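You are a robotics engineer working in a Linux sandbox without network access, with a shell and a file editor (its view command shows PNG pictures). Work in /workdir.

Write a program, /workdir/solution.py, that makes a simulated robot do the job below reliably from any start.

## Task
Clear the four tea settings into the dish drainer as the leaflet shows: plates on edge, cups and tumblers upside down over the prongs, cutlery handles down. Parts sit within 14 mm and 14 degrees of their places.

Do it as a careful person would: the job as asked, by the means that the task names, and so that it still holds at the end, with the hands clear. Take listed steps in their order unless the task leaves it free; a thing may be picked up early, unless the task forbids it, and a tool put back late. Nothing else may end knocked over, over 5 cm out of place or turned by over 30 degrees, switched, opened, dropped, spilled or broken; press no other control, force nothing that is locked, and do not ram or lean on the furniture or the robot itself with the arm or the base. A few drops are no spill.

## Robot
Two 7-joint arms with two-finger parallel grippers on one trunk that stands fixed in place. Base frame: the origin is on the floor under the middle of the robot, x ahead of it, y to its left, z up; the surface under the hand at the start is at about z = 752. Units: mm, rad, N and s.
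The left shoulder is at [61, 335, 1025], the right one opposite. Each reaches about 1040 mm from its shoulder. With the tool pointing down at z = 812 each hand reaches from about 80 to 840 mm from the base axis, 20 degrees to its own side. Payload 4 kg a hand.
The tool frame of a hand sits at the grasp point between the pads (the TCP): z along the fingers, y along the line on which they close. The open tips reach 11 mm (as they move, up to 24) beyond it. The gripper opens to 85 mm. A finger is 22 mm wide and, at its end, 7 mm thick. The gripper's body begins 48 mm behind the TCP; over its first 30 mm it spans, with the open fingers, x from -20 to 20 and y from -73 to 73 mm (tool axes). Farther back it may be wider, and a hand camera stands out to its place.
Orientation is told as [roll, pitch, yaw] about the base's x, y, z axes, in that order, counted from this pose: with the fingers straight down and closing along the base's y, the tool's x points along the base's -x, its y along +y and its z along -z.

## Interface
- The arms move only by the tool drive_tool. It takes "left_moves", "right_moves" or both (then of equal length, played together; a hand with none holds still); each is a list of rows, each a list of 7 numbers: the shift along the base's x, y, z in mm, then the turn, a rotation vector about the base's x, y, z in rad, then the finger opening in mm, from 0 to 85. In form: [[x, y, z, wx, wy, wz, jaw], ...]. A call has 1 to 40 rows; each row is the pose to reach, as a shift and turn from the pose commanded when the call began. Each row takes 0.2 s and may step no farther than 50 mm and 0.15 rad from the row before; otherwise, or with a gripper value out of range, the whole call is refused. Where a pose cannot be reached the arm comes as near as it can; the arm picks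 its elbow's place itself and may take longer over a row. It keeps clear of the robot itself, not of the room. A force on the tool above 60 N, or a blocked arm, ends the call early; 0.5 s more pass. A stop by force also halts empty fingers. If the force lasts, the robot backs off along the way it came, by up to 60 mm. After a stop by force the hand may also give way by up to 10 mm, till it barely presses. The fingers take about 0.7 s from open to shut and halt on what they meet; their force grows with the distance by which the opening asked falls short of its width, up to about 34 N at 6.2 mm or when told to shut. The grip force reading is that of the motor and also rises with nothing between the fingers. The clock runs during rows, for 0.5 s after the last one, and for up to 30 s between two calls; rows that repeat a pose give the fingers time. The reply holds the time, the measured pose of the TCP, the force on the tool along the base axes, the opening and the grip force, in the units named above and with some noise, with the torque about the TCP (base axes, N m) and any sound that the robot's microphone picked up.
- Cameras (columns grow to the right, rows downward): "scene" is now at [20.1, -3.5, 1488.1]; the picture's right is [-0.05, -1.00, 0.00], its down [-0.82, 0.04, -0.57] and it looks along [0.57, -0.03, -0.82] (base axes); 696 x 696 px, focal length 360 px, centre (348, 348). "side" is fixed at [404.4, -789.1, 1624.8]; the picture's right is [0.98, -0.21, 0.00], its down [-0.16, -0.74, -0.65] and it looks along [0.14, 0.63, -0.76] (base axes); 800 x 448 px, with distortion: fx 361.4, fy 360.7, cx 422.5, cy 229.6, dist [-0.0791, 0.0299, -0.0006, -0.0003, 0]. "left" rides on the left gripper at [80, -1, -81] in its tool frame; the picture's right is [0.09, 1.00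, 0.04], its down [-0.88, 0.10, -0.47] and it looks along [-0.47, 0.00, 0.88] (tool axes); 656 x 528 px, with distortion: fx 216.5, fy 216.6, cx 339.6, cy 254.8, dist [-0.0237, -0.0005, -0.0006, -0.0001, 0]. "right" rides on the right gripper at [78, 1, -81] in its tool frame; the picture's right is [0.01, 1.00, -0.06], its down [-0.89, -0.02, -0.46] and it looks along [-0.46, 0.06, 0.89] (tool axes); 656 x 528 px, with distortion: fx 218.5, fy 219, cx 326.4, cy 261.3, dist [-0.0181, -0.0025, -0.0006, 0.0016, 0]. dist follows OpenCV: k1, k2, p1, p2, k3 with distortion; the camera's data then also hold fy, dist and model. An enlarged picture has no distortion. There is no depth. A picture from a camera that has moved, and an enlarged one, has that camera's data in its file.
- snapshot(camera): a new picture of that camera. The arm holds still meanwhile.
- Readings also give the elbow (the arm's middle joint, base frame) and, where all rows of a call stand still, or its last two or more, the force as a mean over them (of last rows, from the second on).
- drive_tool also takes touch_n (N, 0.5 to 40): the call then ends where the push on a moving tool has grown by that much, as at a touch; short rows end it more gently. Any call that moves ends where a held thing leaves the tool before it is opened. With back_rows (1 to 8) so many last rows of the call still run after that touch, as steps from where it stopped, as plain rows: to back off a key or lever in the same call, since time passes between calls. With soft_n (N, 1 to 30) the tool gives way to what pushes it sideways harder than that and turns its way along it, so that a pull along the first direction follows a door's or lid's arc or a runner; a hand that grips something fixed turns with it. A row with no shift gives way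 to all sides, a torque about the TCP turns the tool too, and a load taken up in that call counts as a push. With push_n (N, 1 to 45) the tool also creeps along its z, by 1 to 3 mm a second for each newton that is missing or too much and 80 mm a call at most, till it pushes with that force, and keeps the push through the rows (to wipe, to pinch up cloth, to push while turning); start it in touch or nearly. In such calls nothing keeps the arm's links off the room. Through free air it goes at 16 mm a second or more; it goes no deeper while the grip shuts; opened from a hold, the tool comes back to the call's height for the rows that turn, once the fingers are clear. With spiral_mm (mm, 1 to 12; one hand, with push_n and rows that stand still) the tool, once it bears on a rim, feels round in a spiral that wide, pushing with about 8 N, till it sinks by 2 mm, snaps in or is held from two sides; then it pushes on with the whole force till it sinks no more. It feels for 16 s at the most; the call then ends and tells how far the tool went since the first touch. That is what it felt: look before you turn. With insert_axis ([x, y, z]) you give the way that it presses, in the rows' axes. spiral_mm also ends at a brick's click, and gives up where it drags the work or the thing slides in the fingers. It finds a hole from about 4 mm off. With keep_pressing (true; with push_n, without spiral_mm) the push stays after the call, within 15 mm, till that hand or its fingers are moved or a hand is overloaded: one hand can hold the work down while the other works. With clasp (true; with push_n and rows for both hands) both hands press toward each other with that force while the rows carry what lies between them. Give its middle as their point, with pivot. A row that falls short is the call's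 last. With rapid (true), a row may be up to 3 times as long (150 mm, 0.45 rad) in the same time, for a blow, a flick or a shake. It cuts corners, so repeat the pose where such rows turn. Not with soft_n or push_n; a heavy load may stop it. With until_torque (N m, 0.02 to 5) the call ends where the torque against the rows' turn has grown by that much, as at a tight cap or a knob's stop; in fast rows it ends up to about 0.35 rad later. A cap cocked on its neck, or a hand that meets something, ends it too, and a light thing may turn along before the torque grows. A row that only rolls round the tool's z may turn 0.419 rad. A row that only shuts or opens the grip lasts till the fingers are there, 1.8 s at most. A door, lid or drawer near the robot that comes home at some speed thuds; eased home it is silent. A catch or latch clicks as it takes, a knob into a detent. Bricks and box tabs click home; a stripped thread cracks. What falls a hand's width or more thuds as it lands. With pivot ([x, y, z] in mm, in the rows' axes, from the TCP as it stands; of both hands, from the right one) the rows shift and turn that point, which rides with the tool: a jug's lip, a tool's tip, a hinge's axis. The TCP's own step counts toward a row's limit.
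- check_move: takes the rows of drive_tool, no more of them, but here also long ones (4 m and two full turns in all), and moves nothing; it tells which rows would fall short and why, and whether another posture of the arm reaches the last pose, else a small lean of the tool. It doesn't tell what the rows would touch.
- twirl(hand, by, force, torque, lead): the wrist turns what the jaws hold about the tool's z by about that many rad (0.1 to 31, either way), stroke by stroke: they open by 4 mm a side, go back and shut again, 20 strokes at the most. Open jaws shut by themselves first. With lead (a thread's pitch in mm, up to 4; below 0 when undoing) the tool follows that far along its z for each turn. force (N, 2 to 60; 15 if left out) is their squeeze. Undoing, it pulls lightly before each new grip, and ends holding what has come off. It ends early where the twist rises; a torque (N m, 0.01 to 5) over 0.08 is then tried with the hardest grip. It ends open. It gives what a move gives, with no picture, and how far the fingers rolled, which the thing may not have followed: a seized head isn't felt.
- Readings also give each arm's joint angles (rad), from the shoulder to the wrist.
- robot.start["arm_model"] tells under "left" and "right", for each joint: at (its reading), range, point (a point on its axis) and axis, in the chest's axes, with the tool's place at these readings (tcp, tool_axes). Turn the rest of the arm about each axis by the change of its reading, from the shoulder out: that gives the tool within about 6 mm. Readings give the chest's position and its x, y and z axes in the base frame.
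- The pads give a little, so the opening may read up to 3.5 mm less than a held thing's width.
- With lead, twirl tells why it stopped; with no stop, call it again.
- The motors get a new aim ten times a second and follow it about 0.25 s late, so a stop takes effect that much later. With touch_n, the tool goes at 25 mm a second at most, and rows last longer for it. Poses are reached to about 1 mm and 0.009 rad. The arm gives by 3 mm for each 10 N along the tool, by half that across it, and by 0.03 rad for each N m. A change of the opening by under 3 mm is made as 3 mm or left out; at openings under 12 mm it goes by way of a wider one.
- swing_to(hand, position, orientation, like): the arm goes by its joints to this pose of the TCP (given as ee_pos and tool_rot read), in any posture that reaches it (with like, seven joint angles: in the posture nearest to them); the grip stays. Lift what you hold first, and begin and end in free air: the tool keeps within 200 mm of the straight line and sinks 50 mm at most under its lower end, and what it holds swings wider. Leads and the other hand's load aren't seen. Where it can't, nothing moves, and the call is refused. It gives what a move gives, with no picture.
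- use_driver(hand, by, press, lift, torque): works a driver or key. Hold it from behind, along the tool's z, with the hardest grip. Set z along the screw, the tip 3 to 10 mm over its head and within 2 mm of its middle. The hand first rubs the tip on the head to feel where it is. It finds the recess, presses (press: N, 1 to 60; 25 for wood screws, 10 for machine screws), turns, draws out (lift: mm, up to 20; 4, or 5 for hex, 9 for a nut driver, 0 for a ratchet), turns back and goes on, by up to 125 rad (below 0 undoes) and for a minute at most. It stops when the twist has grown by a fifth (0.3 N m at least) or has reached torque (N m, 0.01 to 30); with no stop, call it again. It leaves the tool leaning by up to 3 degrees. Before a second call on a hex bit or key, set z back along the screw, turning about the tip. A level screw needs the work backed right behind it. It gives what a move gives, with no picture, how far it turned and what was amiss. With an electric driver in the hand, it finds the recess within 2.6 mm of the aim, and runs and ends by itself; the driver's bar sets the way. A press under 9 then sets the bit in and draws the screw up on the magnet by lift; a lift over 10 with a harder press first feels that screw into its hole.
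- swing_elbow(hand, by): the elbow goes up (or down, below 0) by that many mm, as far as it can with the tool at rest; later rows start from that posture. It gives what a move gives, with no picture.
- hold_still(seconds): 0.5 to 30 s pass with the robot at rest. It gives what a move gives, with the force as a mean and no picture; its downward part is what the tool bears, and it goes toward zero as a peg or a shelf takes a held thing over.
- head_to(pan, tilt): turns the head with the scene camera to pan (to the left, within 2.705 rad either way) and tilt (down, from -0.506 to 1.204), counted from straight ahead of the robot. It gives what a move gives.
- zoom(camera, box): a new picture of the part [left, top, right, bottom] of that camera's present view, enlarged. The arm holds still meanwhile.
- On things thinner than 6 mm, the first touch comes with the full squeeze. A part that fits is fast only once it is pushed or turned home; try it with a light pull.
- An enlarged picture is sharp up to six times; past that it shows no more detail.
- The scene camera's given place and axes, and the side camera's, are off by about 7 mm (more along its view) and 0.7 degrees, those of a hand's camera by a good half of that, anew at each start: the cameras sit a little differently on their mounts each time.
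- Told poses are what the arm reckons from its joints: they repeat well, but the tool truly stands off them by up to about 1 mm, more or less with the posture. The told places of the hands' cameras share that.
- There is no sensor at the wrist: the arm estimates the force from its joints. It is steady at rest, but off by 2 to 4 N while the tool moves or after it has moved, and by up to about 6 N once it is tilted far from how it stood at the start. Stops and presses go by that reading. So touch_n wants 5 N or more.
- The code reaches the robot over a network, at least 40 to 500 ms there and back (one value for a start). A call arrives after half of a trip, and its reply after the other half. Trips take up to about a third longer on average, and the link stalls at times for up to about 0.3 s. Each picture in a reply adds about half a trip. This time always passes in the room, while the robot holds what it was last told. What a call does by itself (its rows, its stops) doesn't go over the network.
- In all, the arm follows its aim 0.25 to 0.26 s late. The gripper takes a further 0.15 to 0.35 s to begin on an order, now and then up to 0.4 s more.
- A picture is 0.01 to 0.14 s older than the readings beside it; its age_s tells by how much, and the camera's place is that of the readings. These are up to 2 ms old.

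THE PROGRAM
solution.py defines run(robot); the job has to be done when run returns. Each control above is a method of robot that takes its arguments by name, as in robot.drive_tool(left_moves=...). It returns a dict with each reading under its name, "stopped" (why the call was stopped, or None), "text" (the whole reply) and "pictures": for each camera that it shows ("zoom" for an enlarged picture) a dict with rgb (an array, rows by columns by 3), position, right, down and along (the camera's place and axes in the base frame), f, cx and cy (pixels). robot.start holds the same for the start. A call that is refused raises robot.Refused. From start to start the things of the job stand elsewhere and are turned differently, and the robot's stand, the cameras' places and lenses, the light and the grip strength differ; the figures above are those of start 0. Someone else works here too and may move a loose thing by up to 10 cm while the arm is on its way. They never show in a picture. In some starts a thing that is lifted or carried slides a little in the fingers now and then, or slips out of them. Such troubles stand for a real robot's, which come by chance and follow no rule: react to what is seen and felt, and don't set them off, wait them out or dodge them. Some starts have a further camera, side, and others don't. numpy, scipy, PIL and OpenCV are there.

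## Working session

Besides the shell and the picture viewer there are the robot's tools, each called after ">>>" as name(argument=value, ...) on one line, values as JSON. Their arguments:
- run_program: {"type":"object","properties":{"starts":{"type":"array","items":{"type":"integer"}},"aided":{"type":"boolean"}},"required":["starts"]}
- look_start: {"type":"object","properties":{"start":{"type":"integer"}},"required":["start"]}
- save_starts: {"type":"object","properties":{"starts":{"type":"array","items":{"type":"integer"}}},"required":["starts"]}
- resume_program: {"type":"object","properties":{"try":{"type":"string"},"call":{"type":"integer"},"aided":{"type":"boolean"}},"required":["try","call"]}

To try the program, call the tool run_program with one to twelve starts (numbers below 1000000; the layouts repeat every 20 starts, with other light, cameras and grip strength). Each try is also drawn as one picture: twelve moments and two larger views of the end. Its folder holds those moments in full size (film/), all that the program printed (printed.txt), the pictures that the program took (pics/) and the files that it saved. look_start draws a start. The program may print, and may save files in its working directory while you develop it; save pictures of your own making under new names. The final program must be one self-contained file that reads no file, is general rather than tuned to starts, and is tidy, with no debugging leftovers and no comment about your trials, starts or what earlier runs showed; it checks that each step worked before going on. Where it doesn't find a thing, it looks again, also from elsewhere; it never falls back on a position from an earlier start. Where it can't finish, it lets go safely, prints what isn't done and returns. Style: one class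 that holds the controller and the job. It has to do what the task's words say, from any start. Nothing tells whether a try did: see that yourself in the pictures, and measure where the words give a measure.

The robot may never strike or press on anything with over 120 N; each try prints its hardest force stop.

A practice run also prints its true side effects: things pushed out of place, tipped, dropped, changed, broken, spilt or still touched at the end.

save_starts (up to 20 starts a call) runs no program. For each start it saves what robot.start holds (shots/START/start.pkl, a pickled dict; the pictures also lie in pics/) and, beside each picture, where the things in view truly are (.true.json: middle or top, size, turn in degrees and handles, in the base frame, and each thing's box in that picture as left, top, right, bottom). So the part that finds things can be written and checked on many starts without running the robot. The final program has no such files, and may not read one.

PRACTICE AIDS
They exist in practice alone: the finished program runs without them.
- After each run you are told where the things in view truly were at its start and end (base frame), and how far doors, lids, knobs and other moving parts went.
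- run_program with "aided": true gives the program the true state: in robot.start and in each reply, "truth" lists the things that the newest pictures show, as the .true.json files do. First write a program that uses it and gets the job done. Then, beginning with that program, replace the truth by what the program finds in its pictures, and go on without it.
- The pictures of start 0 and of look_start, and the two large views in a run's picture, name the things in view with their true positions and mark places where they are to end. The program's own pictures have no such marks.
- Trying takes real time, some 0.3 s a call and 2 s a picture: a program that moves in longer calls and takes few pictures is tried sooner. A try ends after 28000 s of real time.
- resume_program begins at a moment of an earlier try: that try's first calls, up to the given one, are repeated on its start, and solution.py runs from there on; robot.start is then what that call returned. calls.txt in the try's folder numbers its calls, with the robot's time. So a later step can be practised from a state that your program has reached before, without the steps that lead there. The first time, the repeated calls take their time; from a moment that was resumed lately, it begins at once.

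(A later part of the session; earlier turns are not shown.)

>>> run_program(starts=[65,66,67,68,69,80,81,82,83,84,85,86], aided=true)

```text
start 65: the program did not end by itself; ended at 93 s after 58 calls; force stops 0; side effects: none; picture: runs/029_start65/film.png
truly, at the start (base frame, mm): dish drainer middle [543.0, 35.0, 808.0], turned -91.0 degrees; blue cake plate middle [402.0, 347.0, 770.0], turned -77.0 degrees; cake fork middle [398.0, 366.0, 782.0], turned 13.0 degrees; coffee spoon middle [407.0, 331.0, 779.0], turned -167.0 degrees; blue cup middle [570.0, 513.0, 787.0], turned -49.0 degrees; yellow tumbler middle [476.0, 489.0, 798.0], turned 105.0 degrees; blue cake plate middle [603.0, 343.0, 770.0], turned -115.0 degrees; cake fork middle [611.0, 361.0, 782.0], turned -25.0 degrees; coffee spoon middle [594.0, 321.0, 780.0], turned 155.0 degrees; blue cup middle [668.0, 529.0, 787.0], turned -33.0 degrees; yellow tumbler middle [344.0, 469.0, 798.0], turned 68.0 degrees; blue cake plate middle [417.0, -273.0, 770.0], turned -110.0 degrees; cake fork middle [424.0, -255.0, 782.0], turned -20.0 degrees; coffee spoon middle [409.0, -292.0, 780.0], turned -20.0 degrees; blue cup middle [370.0, -458.0, 787.0], turned -108.0 degrees; yellow tumbler middle [482.0, -474.0, 798.0], turned -97.0 degrees
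truly, at the end (base frame, mm): dish drainer middle [543.0, 35.0, 808.0], turned -91.0 degrees; blue cake plate middle [402.0, 347.0, 770.0], turned -77.0 degrees; cake fork middle [398.0, 366.0, 782.0], turned 13.0 degrees; coffee spoon middle [407.0, 331.0, 779.0], turned -167.0 degrees; blue cup middle [570.0, 513.0, 787.0], turned -49.0 degrees; yellow tumbler middle [476.0, 489.0, 798.0], turned 105.0 degrees; blue cake plate middle [603.0, 343.0, 770.0], turned -115.0 degrees; cake fork middle [611.0, 361.0, 782.0], turned -25.0 degrees; coffee spoon middle [594.0, 321.0, 780.0], turned 155.0 degrees; blue cup middle [668.0, 529.0, 787.0], turned -33.0 degrees; yellow tumbler middle [344.0, 469.0, 798.0], turned 68.0 degrees; blue cake plate middle [417.0, -273.0, 770.0], turned -110.0 degrees; cake fork middle [424.0, -255.0, 782.0], turned -20.0 degrees; coffee spoon middle [409.0, -292.0, 780.0], turned -20.0 degrees; blue cup middle [370.0, -458.0, 787.0], turned -108.0 degrees; yellow tumbler middle [482.0, -474.0, 798.0], turned -97.0 degrees

start 66: the program ran to its end; ended at 1477 s after 966 calls; force stops 0; side effects: none; picture: runs/029_start66/film.png
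truly, at the start (base frame, mm): dish drainer middle [515.0, -94.0, 789.0], turned -91.0 degrees; blue cake plate middle [357.0, 262.0, 751.0], turned -84.0 degrees; cake fork middle [355.0, 282.0, 763.0], turned 6.0 degrees; coffee spoon middle [360.0, 246.0, 761.0], turned -174.0 degrees; blue cup middle [569.0, -564.0, 768.0], turned 93.0 degrees; yellow tumbler middle [424.0, 360.0, 779.0], turned 123.0 degrees; blue cake plate middle [561.0, 267.0, 751.0], turned -94.0 degrees; cake fork middle [563.0, 287.0, 763.0], turned -4.0 degrees; coffee spoon middle [561.0, 244.0, 761.0], turned 176.0 degrees; blue cup middle [502.0, 397.0, 768.0], turned 83.0 degrees; yellow tumbler middle [572.0, 388.0, 779.0], turned 120.0 degrees; blue cake plate middle [413.0, -386.0, 751.0], turned -88.0 degrees; cake fork middle [413.0, -366.0, 763.0], turned 2.0 degrees; coffee spoon middle [413.0, -406.0, 761.0], turned 2.0 degrees; blue cup middle [496.0, -574.0, 768.0], turned 71.0 degrees; yellow tumbler middle [290.0, 385.0, 779.0], turned -103.0 degrees
truly, at the end (base frame, mm): dish drainer middle [515.0, -94.0, 789.0], turned -91.0 degrees; blue cake plate middle [569.0, 77.0, 829.0], turned 0.0 degrees; cake fork middle [456.0, -39.0, 817.0], turned 85.0 degrees; coffee spoon middle [409.0, -43.0, 810.0], turned 89.0 degrees; blue cup middle [414.0, -238.0, 778.0], turned -91.0 degrees; yellow tumbler middle [547.0, -141.0, 790.0], turned 176.0 degrees; blue cake plate middle [568.0, 30.0, 829.0], turned 32.0 degrees; cake fork middle [455.0, 4.0, 817.0], turned 71.0 degrees; coffee spoon middle [409.0, 0.0, 810.0], turned 87.0 degrees; blue cup middle [609.0, -240.0, 778.0], turned -91.0 degrees; yellow tumbler middle [481.0, -141.0, 790.0], turned 180.0 degrees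; blue cake plate middle [568.0, -16.0, 829.0], turned -2.0 degrees; cake fork middle [457.0, 90.0, 817.0], turned 83.0 degrees; coffee spoon middle [411.0, 86.0, 810.0], turned 100.0 degrees; blue cup middle [480.0, -238.0, 778.0], turned -93.0 degrees; yellow tumbler middle [611.0, -143.0, 790.0], turned -138.0 degrees
All four settings are in the drainer.

start 67: the program did not end by itself; ended at 93 s after 64 calls; force stops 0; side effects: none; picture: runs/029_start67/film.png
truly, at the start (base frame, mm): dish drainer middle [657.0, -59.0, 802.0], turned -92.0 degrees; blue cake plate middle [556.0, 253.0, 765.0], turned -75.0 degrees; cake fork middle [551.0, 272.0, 776.0], turned 15.0 degrees; coffee spoon middle [561.0, 237.0, 774.0], turned -165.0 degrees; blue cup middle [779.0, -531.0, 782.0], turned -83.0 degrees; yellow tumbler middle [716.0, 389.0, 793.0], turned 123.0 degrees; blue cake plate middle [766.0, 248.0, 765.0], turned -91.0 degrees; cake fork middle [766.0, 268.0, 776.0], turned -1.0 degrees; coffee spoon middle [765.0, 228.0, 774.0], turned -7.0 degrees; blue cup middle [622.0, 387.0, 782.0], turned 38.0 degrees; yellow tumbler middle [804.0, 386.0, 793.0], turned 89.0 degrees; blue cake plate middle [566.0, -389.0, 765.0], turned -93.0 degrees; cake fork middle [568.0, -370.0, 776.0], turned -3.0 degrees; coffee spoon middle [565.0, -410.0, 774.0], turned -3.0 degrees; blue cup middle [542.0, -540.0, 782.0], turned -95.0 degrees; yellow tumbler middle [623.0, -538.0, 793.0], turned -104.0 degrees
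truly, at the end (base frame, mm): dish drainer middle [657.0, -59.0, 802.0], turned -92.0 degrees; blue cake plate middle [556.0, 253.0, 765.0], turned -75.0 degrees; cake fork middle [551.0, 272.0, 776.0], turned 15.0 degrees; coffee spoon middle [561.0, 237.0, 774.0], turned -165.0 degrees; blue cup middle [779.0, -531.0, 782.0], turned -83.0 degrees; yellow tumbler middle [716.0, 389.0, 793.0], turned 123.0 degrees; blue cake plate middle [766.0, 248.0, 765.0], turned -91.0 degrees; cake fork middle [766.0, 268.0, 776.0], turned -1.0 degrees; coffee spoon middle [765.0, 228.0, 774.0], turned -7.0 degrees; blue cup middle [622.0, 387.0, 782.0], turned 38.0 degrees; yellow tumbler middle [804.0, 386.0, 793.0], turned 89.0 degrees; blue cake plate middle [566.0, -389.0, 765.0], turned -93.0 degrees; cake fork middle [568.0, -370.0, 776.0], turned -3.0 degrees; coffee spoon middle [565.0, -410.0, 774.0], turned -3.0 degrees; blue cup middle [542.0, -540.0, 782.0], turned -95.0 degrees; yellow tumbler middle [623.0, -538.0, 793.0], turned -104.0 degrees

start 68: the program ran to its end; ended at 1591 s after 1042 calls; force stops 0; side effects: none; picture: runs/029_start68/film.png
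truly, at the start (base frame, mm): dish drainer middle [590.0, 90.0, 790.0], turned -86.0 degrees; blue cake plate middle [466.0, 386.0, 752.0], turned -176.0 degrees; cake fork middle [486.0, 387.0, 764.0], turned -87.0 degrees; coffee spoon middle [451.0, 384.0, 762.0], turned 94.0 degrees; blue cup middle [750.0, 614.0, 769.0], turned 9.0 degrees; yellow tumbler middle [657.0, -370.0, 781.0], turned 118.0 degrees; blue cake plate middle [662.0, 396.0, 752.0], turned -118.0 degrees; cake fork middle [671.0, 413.0, 764.0], turned -28.0 degrees; coffee spoon middle [652.0, 374.0, 762.0], turned 152.0 degrees; blue cup middle [580.0, -348.0, 769.0], turned -166.0 degrees; yellow tumbler middle [607.0, 544.0, 781.0], turned 81.0 degrees; blue cake plate middle [487.0, -242.0, 752.0], turned 89.0 degrees; cake fork middle [486.0, -262.0, 764.0], turned 175.0 degrees; coffee spoon middle [488.0, -221.0, 762.0], turned 179.0 degrees; blue cup middle [500.0, -375.0, 769.0], turned -90.0 degrees; yellow tumbler middle [463.0, 522.0, 781.0], turned -100.0 degrees
truly, at the end (base frame, mm): dish drainer middle [590.0, 90.0, 790.0], turned -86.0 degrees; blue cake plate middle [631.0, 268.0, 832.0], turned -177.0 degrees; cake fork middle [525.0, 140.0, 819.0], turned 91.0 degrees; coffee spoon middle [478.0, 132.0, 812.0], turned 91.0 degrees; blue cup middle [633.0, -55.0, 780.0], turned -90.0 degrees; yellow tumbler middle [561.0, 39.0, 791.0], turned -154.0 degrees; blue cake plate middle [634.0, 220.0, 831.0], turned -175.0 degrees; cake fork middle [521.0, 184.0, 819.0], turned 93.0 degrees; coffee spoon middle [475.0, 176.0, 812.0], turned 90.0 degrees; blue cup middle [499.0, -64.0, 780.0], turned -87.0 degrees; yellow tumbler middle [693.0, 48.0, 791.0], turned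 -86.0 degrees; blue cake plate middle [637.0, 173.0, 833.0], turned 13.0 degrees; cake fork middle [516.0, 271.0, 819.0], turned 92.0 degrees; coffee spoon middle [469.0, 263.0, 812.0], turned 86.0 degrees; blue cup middle [566.0, -60.0, 780.0], turned -85.0 degrees; yellow tumbler middle [626.0, 44.0, 791.0], turned -160.0 degrees
All four settings are in the drainer.

start 69: the program ran to its end; ended at 1437 s after 955 calls; force stops 0; side effects: none; picture: runs/029_start69/film.png
truly, at the start (base frame, mm): dish drainer middle [479.0, -72.0, 802.0], turned -90.0 degrees; blue cake plate middle [366.0, 255.0, 763.0], turned 24.0 degrees; cake fork middle [347.0, 247.0, 775.0], turned 114.0 degrees; coffee spoon middle [383.0, 263.0, 773.0], turned -66.0 degrees; blue cup middle [671.0, -520.0, 780.0], turned 156.0 degrees; yellow tumbler middle [420.0, 408.0, 792.0], turned 114.0 degrees; blue cake plate middle [545.0, 250.0, 763.0], turned -102.0 degrees; cake fork middle [549.0, 270.0, 775.0], turned -12.0 degrees; coffee spoon middle [544.0, 238.0, 772.0], turned 164.0 degrees; blue cup middle [515.0, 450.0, 780.0], turned 89.0 degrees; yellow tumbler middle [602.0, 440.0, 792.0], turned 85.0 degrees; blue cake plate middle [401.0, -404.0, 763.0], turned -84.0 degrees; cake fork middle [399.0, -384.0, 775.0], turned 6.0 degrees; coffee spoon middle [403.0, -425.0, 773.0], turned 6.0 degrees; blue cup middle [507.0, -507.0, 780.0], turned 60.0 degrees; yellow tumbler middle [416.0, -539.0, 792.0], turned -92.0 degrees
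truly, at the end (base frame, mm): dish drainer middle [479.0, -72.0, 802.0], turned -90.0 degrees; blue cake plate middle [533.0, 105.0, 843.0], turned 134.0 degrees; cake fork middle [415.0, -16.0, 831.0], turned 77.0 degrees; coffee spoon middle [368.0, -21.0, 823.0], turned 87.0 degrees; blue cup middle [376.0, -220.0, 791.0], turned -92.0 degrees; yellow tumbler middle [510.0, -120.0, 803.0], turned 126.0 degrees; blue cake plate middle [533.0, 57.0, 844.0], turned -4.0 degrees; cake fork middle [416.0, 28.0, 831.0], turned 85.0 degrees; coffee spoon middle [369.0, 23.0, 823.0], turned 85.0 degrees; blue cup middle [577.0, -221.0, 791.0], turned -90.0 degrees; yellow tumbler middle [444.0, -119.0, 803.0], turned 165.0 degrees; blue cake plate middle [532.0, 9.0, 844.0], turned -2.0 degrees; cake fork middle [418.0, 117.0, 831.0], turned 86.0 degrees; coffee spoon middle [371.0, 112.0, 823.0], turned 93.0 degrees; blue cup middle [511.0, -220.0, 791.0], turned -90.0 degrees; yellow tumbler middle [378.0, -120.0, 803.0], turned -27.0 degrees
All four settings are in the drainer.

start 80: the program did not end by itself; ended at 110 s after 75 calls; force stops 0; side effects: tea spoon0 is still touched; picture: runs/029_start80/film.png
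truly, at the start (base frame, mm): dish drainer middle [557.0, -53.0, 799.0], turned -97.0 degrees; blue cake plate middle [429.0, 254.0, 762.0], turned -62.0 degrees; cake fork middle [420.0, 272.0, 773.0], turned 28.0 degrees; coffee spoon middle [438.0, 240.0, 771.0], turned -152.0 degrees; blue cup middle [680.0, 407.0, 778.0], turned -129.0 degrees; yellow tumbler middle [666.0, -493.0, 790.0], turned 95.0 degrees; blue cake plate middle [616.0, 276.0, 762.0], turned -94.0 degrees; cake fork middle [618.0, 295.0, 773.0], turned -4.0 degrees; coffee spoon middle [616.0, 253.0, 772.0], turned 176.0 degrees; blue cup middle [591.0, 414.0, 778.0], turned 96.0 degrees; yellow tumbler middle [572.0, -491.0, 790.0], turned 59.0 degrees; blue cake plate middle [500.0, -371.0, 762.0], turned 3.0 degrees; cake fork middle [480.0, -372.0, 773.0], turned 93.0 degrees; coffee spoon middle [520.0, -370.0, 771.0], turned 93.0 degrees; blue cup middle [444.0, -531.0, 778.0], turned -103.0 degrees; yellow tumbler middle [389.0, 454.0, 790.0], turned -93.0 degrees
truly, at the end (base frame, mm): dish drainer middle [557.0, -53.0, 799.0], turned -97.0 degrees; blue cake plate middle [429.0, 254.0, 762.0], turned -62.0 degrees; cake fork middle [420.0, 272.0, 773.0], turned 28.0 degrees; coffee spoon middle [628.0, 275.0, 902.0], turned -90.0 degrees; blue cup middle [680.0, 407.0, 778.0], turned -129.0 degrees; yellow tumbler middle [666.0, -493.0, 790.0], turned 95.0 degrees; blue cake plate middle [616.0, 276.0, 762.0], turned -94.0 degrees; cake fork middle [618.0, 295.0, 773.0], turned -4.0 degrees; coffee spoon middle [616.0, 253.0, 772.0], turned 176.0 degrees; blue cup middle [591.0, 414.0, 778.0], turned 96.0 degrees; yellow tumbler middle [572.0, -491.0, 790.0], turned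 59.0 degrees; blue cake plate middle [500.0, -371.0, 762.0], turned 3.0 degrees; cake fork middle [480.0, -372.0, 773.0], turned 93.0 degrees; coffee spoon middle [520.0, -370.0, 771.0], turned 93.0 degrees; blue cup middle [444.0, -531.0, 778.0], turned -103.0 degrees; yellow tumbler middle [389.0, 454.0, 790.0], turned -93.0 degrees

start 81: the program did not end by itself; ended at 101 s after 63 calls; force stops 0; side effects: none; picture: runs/029_start81/film.png
truly, at the start (base frame, mm): dish drainer middle [506.0, 2.0, 791.0], turned -97.0 degrees; blue cake plate middle [387.0, 323.0, 753.0], turned -60.0 degrees; cake fork middle [377.0, 340.0, 765.0], turned 30.0 degrees; coffee spoon middle [392.0, 316.0, 762.0], turned -147.0 degrees; blue cup middle [439.0, 519.0, 770.0], turned -10.0 degrees; yellow tumbler middle [381.0, 468.0, 781.0], turned 120.0 degrees; blue cake plate middle [585.0, 320.0, 753.0], turned -124.0 degrees; cake fork middle [597.0, 336.0, 765.0], turned -34.0 degrees; coffee spoon middle [574.0, 300.0, 763.0], turned 146.0 degrees; blue cup middle [442.0, -492.0, 770.0], turned -25.0 degrees; yellow tumbler middle [619.0, 505.0, 781.0], turned 85.0 degrees; blue cake plate middle [345.0, -305.0, 753.0], turned 74.0 degrees; cake fork middle [339.0, -324.0, 765.0], turned 164.0 degrees; coffee spoon middle [350.0, -282.0, 763.0], turned -16.0 degrees; blue cup middle [350.0, -448.0, 770.0], turned -108.0 degrees; yellow tumbler middle [534.0, 515.0, 781.0], turned -91.0 degrees
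truly, at the end (base frame, mm): dish drainer middle [506.0, 2.0, 791.0], turned -97.0 degrees; blue cake plate middle [387.0, 323.0, 753.0], turned -60.0 degrees; cake fork middle [377.0, 340.0, 765.0], turned 30.0 degrees; coffee spoon middle [392.0, 316.0, 762.0], turned -147.0 degrees; blue cup middle [439.0, 519.0, 770.0], turned -10.0 degrees; yellow tumbler middle [381.0, 468.0, 781.0], turned 120.0 degrees; blue cake plate middle [585.0, 320.0, 753.0], turned -124.0 degrees; cake fork middle [597.0, 336.0, 765.0], turned -34.0 degrees; coffee spoon middle [574.0, 300.0, 763.0], turned 146.0 degrees; blue cup middle [442.0, -492.0, 770.0], turned -25.0 degrees; yellow tumbler middle [619.0, 505.0, 781.0], turned 85.0 degrees; blue cake plate middle [345.0, -305.0, 753.0], turned 74.0 degrees; cake fork middle [339.0, -324.0, 765.0], turned 164.0 degrees; coffee spoon middle [350.0, -282.0, 763.0], turned -16.0 degrees; blue cup middle [350.0, -448.0, 770.0], turned -108.0 degrees; yellow tumbler middle [534.0, 515.0, 781.0], turned -91.0 degrees

start 82: the program ran to its end; ended at 1592 s after 941 calls; force stops 0; side effects: none; picture: runs/029_start82/film.png
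truly, at the start (base frame, mm): dish drainer middle [547.0, -59.0, 794.0], turned -99.0 degrees; blue cake plate middle [501.0, 285.0, 755.0], turned -66.0 degrees; cake fork middle [493.0, 303.0, 767.0], turned 24.0 degrees; coffee spoon middle [510.0, 269.0, 765.0], turned -156.0 degrees; blue cup middle [445.0, 430.0, 773.0], turned 111.0 degrees; yellow tumbler middle [701.0, -514.0, 784.0], turned 125.0 degrees; blue cake plate middle [683.0, 267.0, 755.0], turned -104.0 degrees; cake fork middle [688.0, 287.0, 767.0], turned -17.0 degrees; coffee spoon middle [678.0, 246.0, 765.0], turned -14.0 degrees; blue cup middle [678.0, 434.0, 773.0], turned 53.0 degrees; yellow tumbler middle [768.0, 428.0, 784.0], turned 87.0 degrees; blue cake plate middle [427.0, -364.0, 755.0], turned 168.0 degrees; cake fork middle [447.0, -368.0, 767.0], turned -101.0 degrees; coffee spoon middle [406.0, -359.0, 765.0], turned -102.0 degrees; blue cup middle [521.0, 411.0, 773.0], turned -109.0 degrees; yellow tumbler middle [515.0, -509.0, 784.0], turned -85.0 degrees
truly, at the end (base frame, mm): dish drainer middle [547.0, -59.0, 794.0], turned -99.0 degrees; blue cake plate middle [628.0, 109.0, 837.0], turned 10.0 degrees; cake fork middle [493.0, 7.0, 823.0], turned 76.0 degrees; coffee spoon middle [445.0, 9.0, 816.0], turned 80.0 degrees; blue cup middle [623.0, -224.0, 783.0], turned -100.0 degrees; yellow tumbler middle [438.0, -89.0, 795.0], turned 166.0 degrees; blue cake plate middle [620.0, 61.0, 836.0], turned 175.0 degrees; cake fork middle [500.0, 51.0, 823.0], turned 80.0 degrees; coffee spoon middle [451.0, 54.0, 816.0], turned 83.0 degrees; blue cup middle [489.0, -202.0, 783.0], turned -100.0 degrees; yellow tumbler middle [639.0, -123.0, 795.0], turned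 -157.0 degrees; blue cake plate middle [613.0, 13.0, 836.0], turned -8.0 degrees; cake fork middle [515.0, 139.0, 823.0], turned 81.0 degrees; coffee spoon middle [466.0, 142.0, 816.0], turned 73.0 degrees; blue cup middle [555.0, -212.0, 783.0], turned -100.0 degrees; yellow tumbler middle [505.0, -102.0, 795.0], turned 16.0 degrees
All four settings are in the drainer.

start 83: the program did not end by itself; ended at 130 s after 81 calls; force stops 0; side effects: none; picture: runs/029_start83/film.png
truly, at the start (base frame, mm): dish drainer middle [602.0, -10.0, 798.0], turned -94.0 degrees; blue cake plate middle [582.0, 302.0, 761.0], turned -68.0 degrees; cake fork middle [575.0, 320.0, 772.0], turned 22.0 degrees; coffee spoon middle [589.0, 283.0, 770.0], turned 19.0 degrees; blue cup middle [443.0, -519.0, 777.0], turned -169.0 degrees; yellow tumbler middle [747.0, 426.0, 789.0], turned 82.0 degrees; blue cake plate middle [775.0, 285.0, 761.0], turned -132.0 degrees; cake fork middle [788.0, 299.0, 772.0], turned -42.0 degrees; coffee spoon middle [761.0, 267.0, 771.0], turned 138.0 degrees; blue cup middle [610.0, 443.0, 777.0], turned 42.0 degrees; yellow tumbler middle [828.0, 460.0, 789.0], turned 36.0 degrees; blue cake plate middle [504.0, -328.0, 761.0], turned -84.0 degrees; cake fork middle [502.0, -309.0, 771.0], turned -5.0 degrees; coffee spoon middle [506.0, -348.0, 770.0], turned 6.0 degrees; blue cup middle [654.0, -498.0, 777.0], turned 123.0 degrees; yellow tumbler middle [519.0, 476.0, 789.0], turned -132.0 degrees
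truly, at the end (base frame, mm): dish drainer middle [602.0, -10.0, 798.0], turned -94.0 degrees; blue cake plate middle [582.0, 302.0, 761.0], turned -68.0 degrees; cake fork middle [575.0, 320.0, 772.0], turned 22.0 degrees; coffee spoon middle [585.0, 282.0, 770.0], turned 21.0 degrees; blue cup middle [443.0, -519.0, 777.0], turned -169.0 degrees; yellow tumbler middle [747.0, 426.0, 789.0], turned 82.0 degrees; blue cake plate middle [775.0, 285.0, 761.0], turned -132.0 degrees; cake fork middle [788.0, 299.0, 772.0], turned -42.0 degrees; coffee spoon middle [761.0, 267.0, 771.0], turned 138.0 degrees; blue cup middle [610.0, 443.0, 777.0], turned 42.0 degrees; yellow tumbler middle [828.0, 460.0, 789.0], turned 36.0 degrees; blue cake plate middle [504.0, -328.0, 761.0], turned -84.0 degrees; cake fork middle [502.0, -309.0, 771.0], turned -5.0 degrees; coffee spoon middle [506.0, -348.0, 770.0], turned 6.0 degrees; blue cup middle [654.0, -498.0, 777.0], turned 123.0 degrees; yellow tumbler middle [519.0, 476.0, 789.0], turned -132.0 degrees

start 84: the program ran to its end; ended at 1419 s after 962 calls; force stops 0; side effects: none; picture: runs/029_start84/film.png
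truly, at the start (base frame, mm): dish drainer middle [546.0, 9.0, 799.0], turned -81.0 degrees; blue cake plate middle [490.0, 320.0, 759.0], turned -75.0 degrees; cake fork middle [485.0, 340.0, 771.0], turned 15.0 degrees; coffee spoon middle [496.0, 299.0, 770.0], turned 21.0 degrees; blue cup middle [435.0, 526.0, 777.0], turned 108.0 degrees; yellow tumbler middle [535.0, 489.0, 789.0], turned 92.0 degrees; blue cake plate middle [683.0, 334.0, 759.0], turned -117.0 degrees; cake fork middle [693.0, 352.0, 771.0], turned -27.0 degrees; coffee spoon middle [674.0, 315.0, 770.0], turned -27.0 degrees; blue cup middle [631.0, 464.0, 777.0], turned 44.0 degrees; yellow tumbler middle [724.0, 475.0, 789.0], turned 53.0 degrees; blue cake plate middle [435.0, -330.0, 759.0], turned -91.0 degrees; cake fork middle [435.0, -309.0, 771.0], turned -1.0 degrees; coffee spoon middle [435.0, -351.0, 770.0], turned -1.0 degrees; blue cup middle [569.0, -454.0, 777.0], turned 89.0 degrees; yellow tumbler middle [389.0, -442.0, 789.0], turned -142.0 degrees
truly, at the end (base frame, mm): dish drainer middle [546.0, 9.0, 799.0], turned -81.0 degrees; blue cake plate middle [573.0, 195.0, 841.0], turned 8.0 degrees; cake fork middle [475.0, 55.0, 828.0], turned 92.0 degrees; coffee spoon middle [428.0, 43.0, 820.0], turned 94.0 degrees; blue cup middle [668.0, -125.0, 788.0], turned -81.0 degrees; yellow tumbler middle [654.0, -23.0, 800.0], turned 6.0 degrees; blue cake plate middle [579.0, 146.0, 841.0], turned -172.0 degrees; cake fork middle [468.0, 100.0, 828.0], turned 89.0 degrees; coffee spoon middle [422.0, 88.0, 821.0], turned 98.0 degrees; blue cup middle [602.0, -134.0, 788.0], turned -80.0 degrees; yellow tumbler middle [587.0, -32.0, 800.0], turned -94.0 degrees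; blue cake plate middle [587.0, 98.0, 841.0], turned -117.0 degrees; cake fork middle [453.0, 188.0, 828.0], turned 91.0 degrees; coffee spoon middle [407.0, 176.0, 820.0], turned 93.0 degrees; blue cup middle [467.0, -154.0, 788.0], turned -83.0 degrees; yellow tumbler middle [519.0, -45.0, 800.0], turned 81.0 degrees
All four settings are in the drainer.

start 85: the program ran to its end; ended at 1421 s after 933 calls; force stops 0; side effects: none; picture: runs/029_start85/film.png
truly, at the start (base frame, mm): dish drainer middle [543.0, 35.0, 808.0], turned -91.0 degrees; blue cake plate middle [402.0, 347.0, 770.0], turned -77.0 degrees; cake fork middle [398.0, 366.0, 782.0], turned 13.0 degrees; coffee spoon middle [407.0, 331.0, 779.0], turned -167.0 degrees; blue cup middle [570.0, 513.0, 787.0], turned -49.0 degrees; yellow tumbler middle [476.0, 489.0, 798.0], turned 105.0 degrees; blue cake plate middle [603.0, 343.0, 770.0], turned -115.0 degrees; cake fork middle [611.0, 361.0, 782.0], turned -25.0 degrees; coffee spoon middle [594.0, 321.0, 780.0], turned 155.0 degrees; blue cup middle [668.0, 529.0, 787.0], turned -33.0 degrees; yellow tumbler middle [344.0, 469.0, 798.0], turned 68.0 degrees; blue cake plate middle [417.0, -273.0, 770.0], turned -110.0 degrees; cake fork middle [424.0, -255.0, 782.0], turned -20.0 degrees; coffee spoon middle [409.0, -292.0, 780.0], turned -20.0 degrees; blue cup middle [370.0, -458.0, 787.0], turned -108.0 degrees; yellow tumbler middle [482.0, -474.0, 798.0], turned -97.0 degrees
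truly, at the end (base frame, mm): dish drainer middle [543.0, 35.0, 808.0], turned -91.0 degrees; blue cake plate middle [596.0, 206.0, 848.0], turned 2.0 degrees; cake fork middle [482.0, 89.0, 836.0], turned 83.0 degrees; coffee spoon middle [436.0, 85.0, 829.0], turned 89.0 degrees; blue cup middle [639.0, -111.0, 797.0], turned -89.0 degrees; yellow tumbler middle [575.0, -11.0, 809.0], turned 144.0 degrees; blue cake plate middle [595.0, 159.0, 848.0], turned -178.0 degrees; cake fork middle [483.0, 133.0, 835.0], turned 90.0 degrees; coffee spoon middle [438.0, 128.0, 829.0], turned 94.0 degrees; blue cup middle [575.0, -110.0, 797.0], turned -90.0 degrees; yellow tumbler middle [639.0, -12.0, 809.0], turned 83.0 degrees; blue cake plate middle [595.0, 113.0, 848.0], turned 6.0 degrees; cake fork middle [483.0, 219.0, 836.0], turned 87.0 degrees; coffee spoon middle [437.0, 214.0, 829.0], turned 87.0 degrees; blue cup middle [507.0, -108.0, 797.0], turned -92.0 degrees; yellow tumbler middle [508.0, -11.0, 809.0], turned -22.0 degrees
All four settings are in the drainer.

start 86: the program did not end by itself; ended at 95 s after 57 calls; force stops 0; side effects: none; picture: runs/029_start86/film.png
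truly, at the start (base frame, mm): dish drainer middle [515.0, -94.0, 789.0], turned -91.0 degrees; blue cake plate middle [357.0, 262.0, 751.0], turned -84.0 degrees; cake fork middle [355.0, 282.0, 763.0], turned 6.0 degrees; coffee spoon middle [360.0, 246.0, 761.0], turned -174.0 degrees; blue cup middle [569.0, -564.0, 768.0], turned 93.0 degrees; yellow tumbler middle [424.0, 360.0, 779.0], turned 123.0 degrees; blue cake plate middle [561.0, 267.0, 751.0], turned -94.0 degrees; cake fork middle [563.0, 287.0, 763.0], turned -4.0 degrees; coffee spoon middle [561.0, 244.0, 761.0], turned 176.0 degrees; blue cup middle [502.0, 397.0, 768.0], turned 83.0 degrees; yellow tumbler middle [572.0, 388.0, 779.0], turned 120.0 degrees; blue cake plate middle [413.0, -386.0, 751.0], turned -88.0 degrees; cake fork middle [413.0, -366.0, 763.0], turned 2.0 degrees; coffee spoon middle [413.0, -406.0, 761.0], turned 2.0 degrees; blue cup middle [496.0, -574.0, 768.0], turned 71.0 degrees; yellow tumbler middle [290.0, 385.0, 779.0], turned -103.0 degrees
truly, at the end (base frame, mm): dish drainer middle [515.0, -94.0, 789.0], turned -91.0 degrees; blue cake plate middle [357.0, 262.0, 751.0], turned -84.0 degrees; cake fork middle [355.0, 282.0, 763.0], turned 6.0 degrees; coffee spoon middle [360.0, 246.0, 761.0], turned -174.0 degrees; blue cup middle [569.0, -564.0, 768.0], turned 93.0 degrees; yellow tumbler middle [424.0, 360.0, 779.0], turned 123.0 degrees; blue cake plate middle [561.0, 267.0, 751.0], turned -94.0 degrees; cake fork middle [563.0, 287.0, 763.0], turned -4.0 degrees; coffee spoon middle [561.0, 244.0, 761.0], turned 176.0 degrees; blue cup middle [502.0, 397.0, 768.0], turned 83.0 degrees; yellow tumbler middle [572.0, 388.0, 779.0], turned 120.0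 degrees; blue cake plate middle [413.0, -386.0, 751.0], turned -88.0 degrees; cake fork middle [413.0, -366.0, 763.0], turned 2.0 degrees; coffee spoon middle [413.0, -406.0, 761.0], turned 2.0 degrees; blue cup middle [496.0, -574.0, 768.0], turned 71.0 degrees; yellow tumbler middle [290.0, 385.0, 779.0], turned -103.0 degrees
```

```bash
cd /workdir; free -m; cat /sys/fs/cgroup/memory.max /sys/fs/cgroup/memory.events 2>/dev/null; ls runs | tail -20; ls -la runs/029_start65 runs/029_start66; cat runs/029_start65/printed.txt | tail; tail -5 runs/029_start65/calls.txt
```

```text
               total        used        free      shared  buff/cache   available
Mem:            3984         355        3471          13         394        3629
Swap:              0           0           0
021_start43
022_start43
023_start43
024_start48
025_start22
026_start26
027_start41
028_start24
029_start65
029_start66
029_start67
029_start68
029_start69
029_start80
029_start81
029_start82
029_start83
029_start84
029_start85
029_start86
runs/029_start65:
total 1584
drwxr-xr-x  4 agent agent    4096 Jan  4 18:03 .
drwxr-xr-x 84 agent agent    4096 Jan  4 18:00 ..
-rw-r--r--  1 agent agent    1042 Jan  1  1970 calls.txt
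drwxr-xr-x  2 agent agent    4096 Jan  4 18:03 film
-rw-r--r--  1 agent agent 1260868 Jan  1  1970 film.png
-rw-r--r--  1 agent agent    2501 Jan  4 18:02 log.txt
drwxr-xr-x  2 agent agent    4096 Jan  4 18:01 pics
-rw-r--r--  1 agent agent       0 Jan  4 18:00 printed.txt
-rw-r--r--  1 agent agent  110063 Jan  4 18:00 solution.py
-rw-r--r--  1 agent agent  221158 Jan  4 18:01 views.pkl

runs/029_start66:
total 6216
drwxr-xr-x  4 agent agent    4096 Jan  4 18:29 .
drwxr-xr-x 84 agent agent    4096 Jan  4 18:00 ..
-rw-r--r--  1 agent agent   20410 Jan  1  1970 calls.txt
drwxr-xr-x  2 agent agent    4096 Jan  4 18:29 film
-rw-r--r--  1 agent agent 1307777 Jan  1  1970 film.png
-rw-r--r--  1 agent agent   45645 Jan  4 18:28 log.txt
drwxr-xr-x  2 agent agent   20480 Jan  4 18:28 pics
-rw-r--r--  1 agent agent      38 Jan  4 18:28 printed.txt
-rw-r--r--  1 agent agent  110063 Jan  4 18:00 solution.py
-rw-r--r--  1 agent agent 4823734 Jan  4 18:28 views.pkl
54 86.5 s zoom
55 90.4 s drive_tool
56 91.9 s drive_tool
57 92.1 s zoom
58 92.4 s zoom
```

```bash
cd /workdir; wc -l src/*.py
```

```text
   184 src/a_head.py
   423 src/b_arm.py
   236 src/c_see.py
   210 src/d_match.py
   259 src/e_find.py
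   313 src/f_handle.py
   222 src/g_place.py
  1847 total
```

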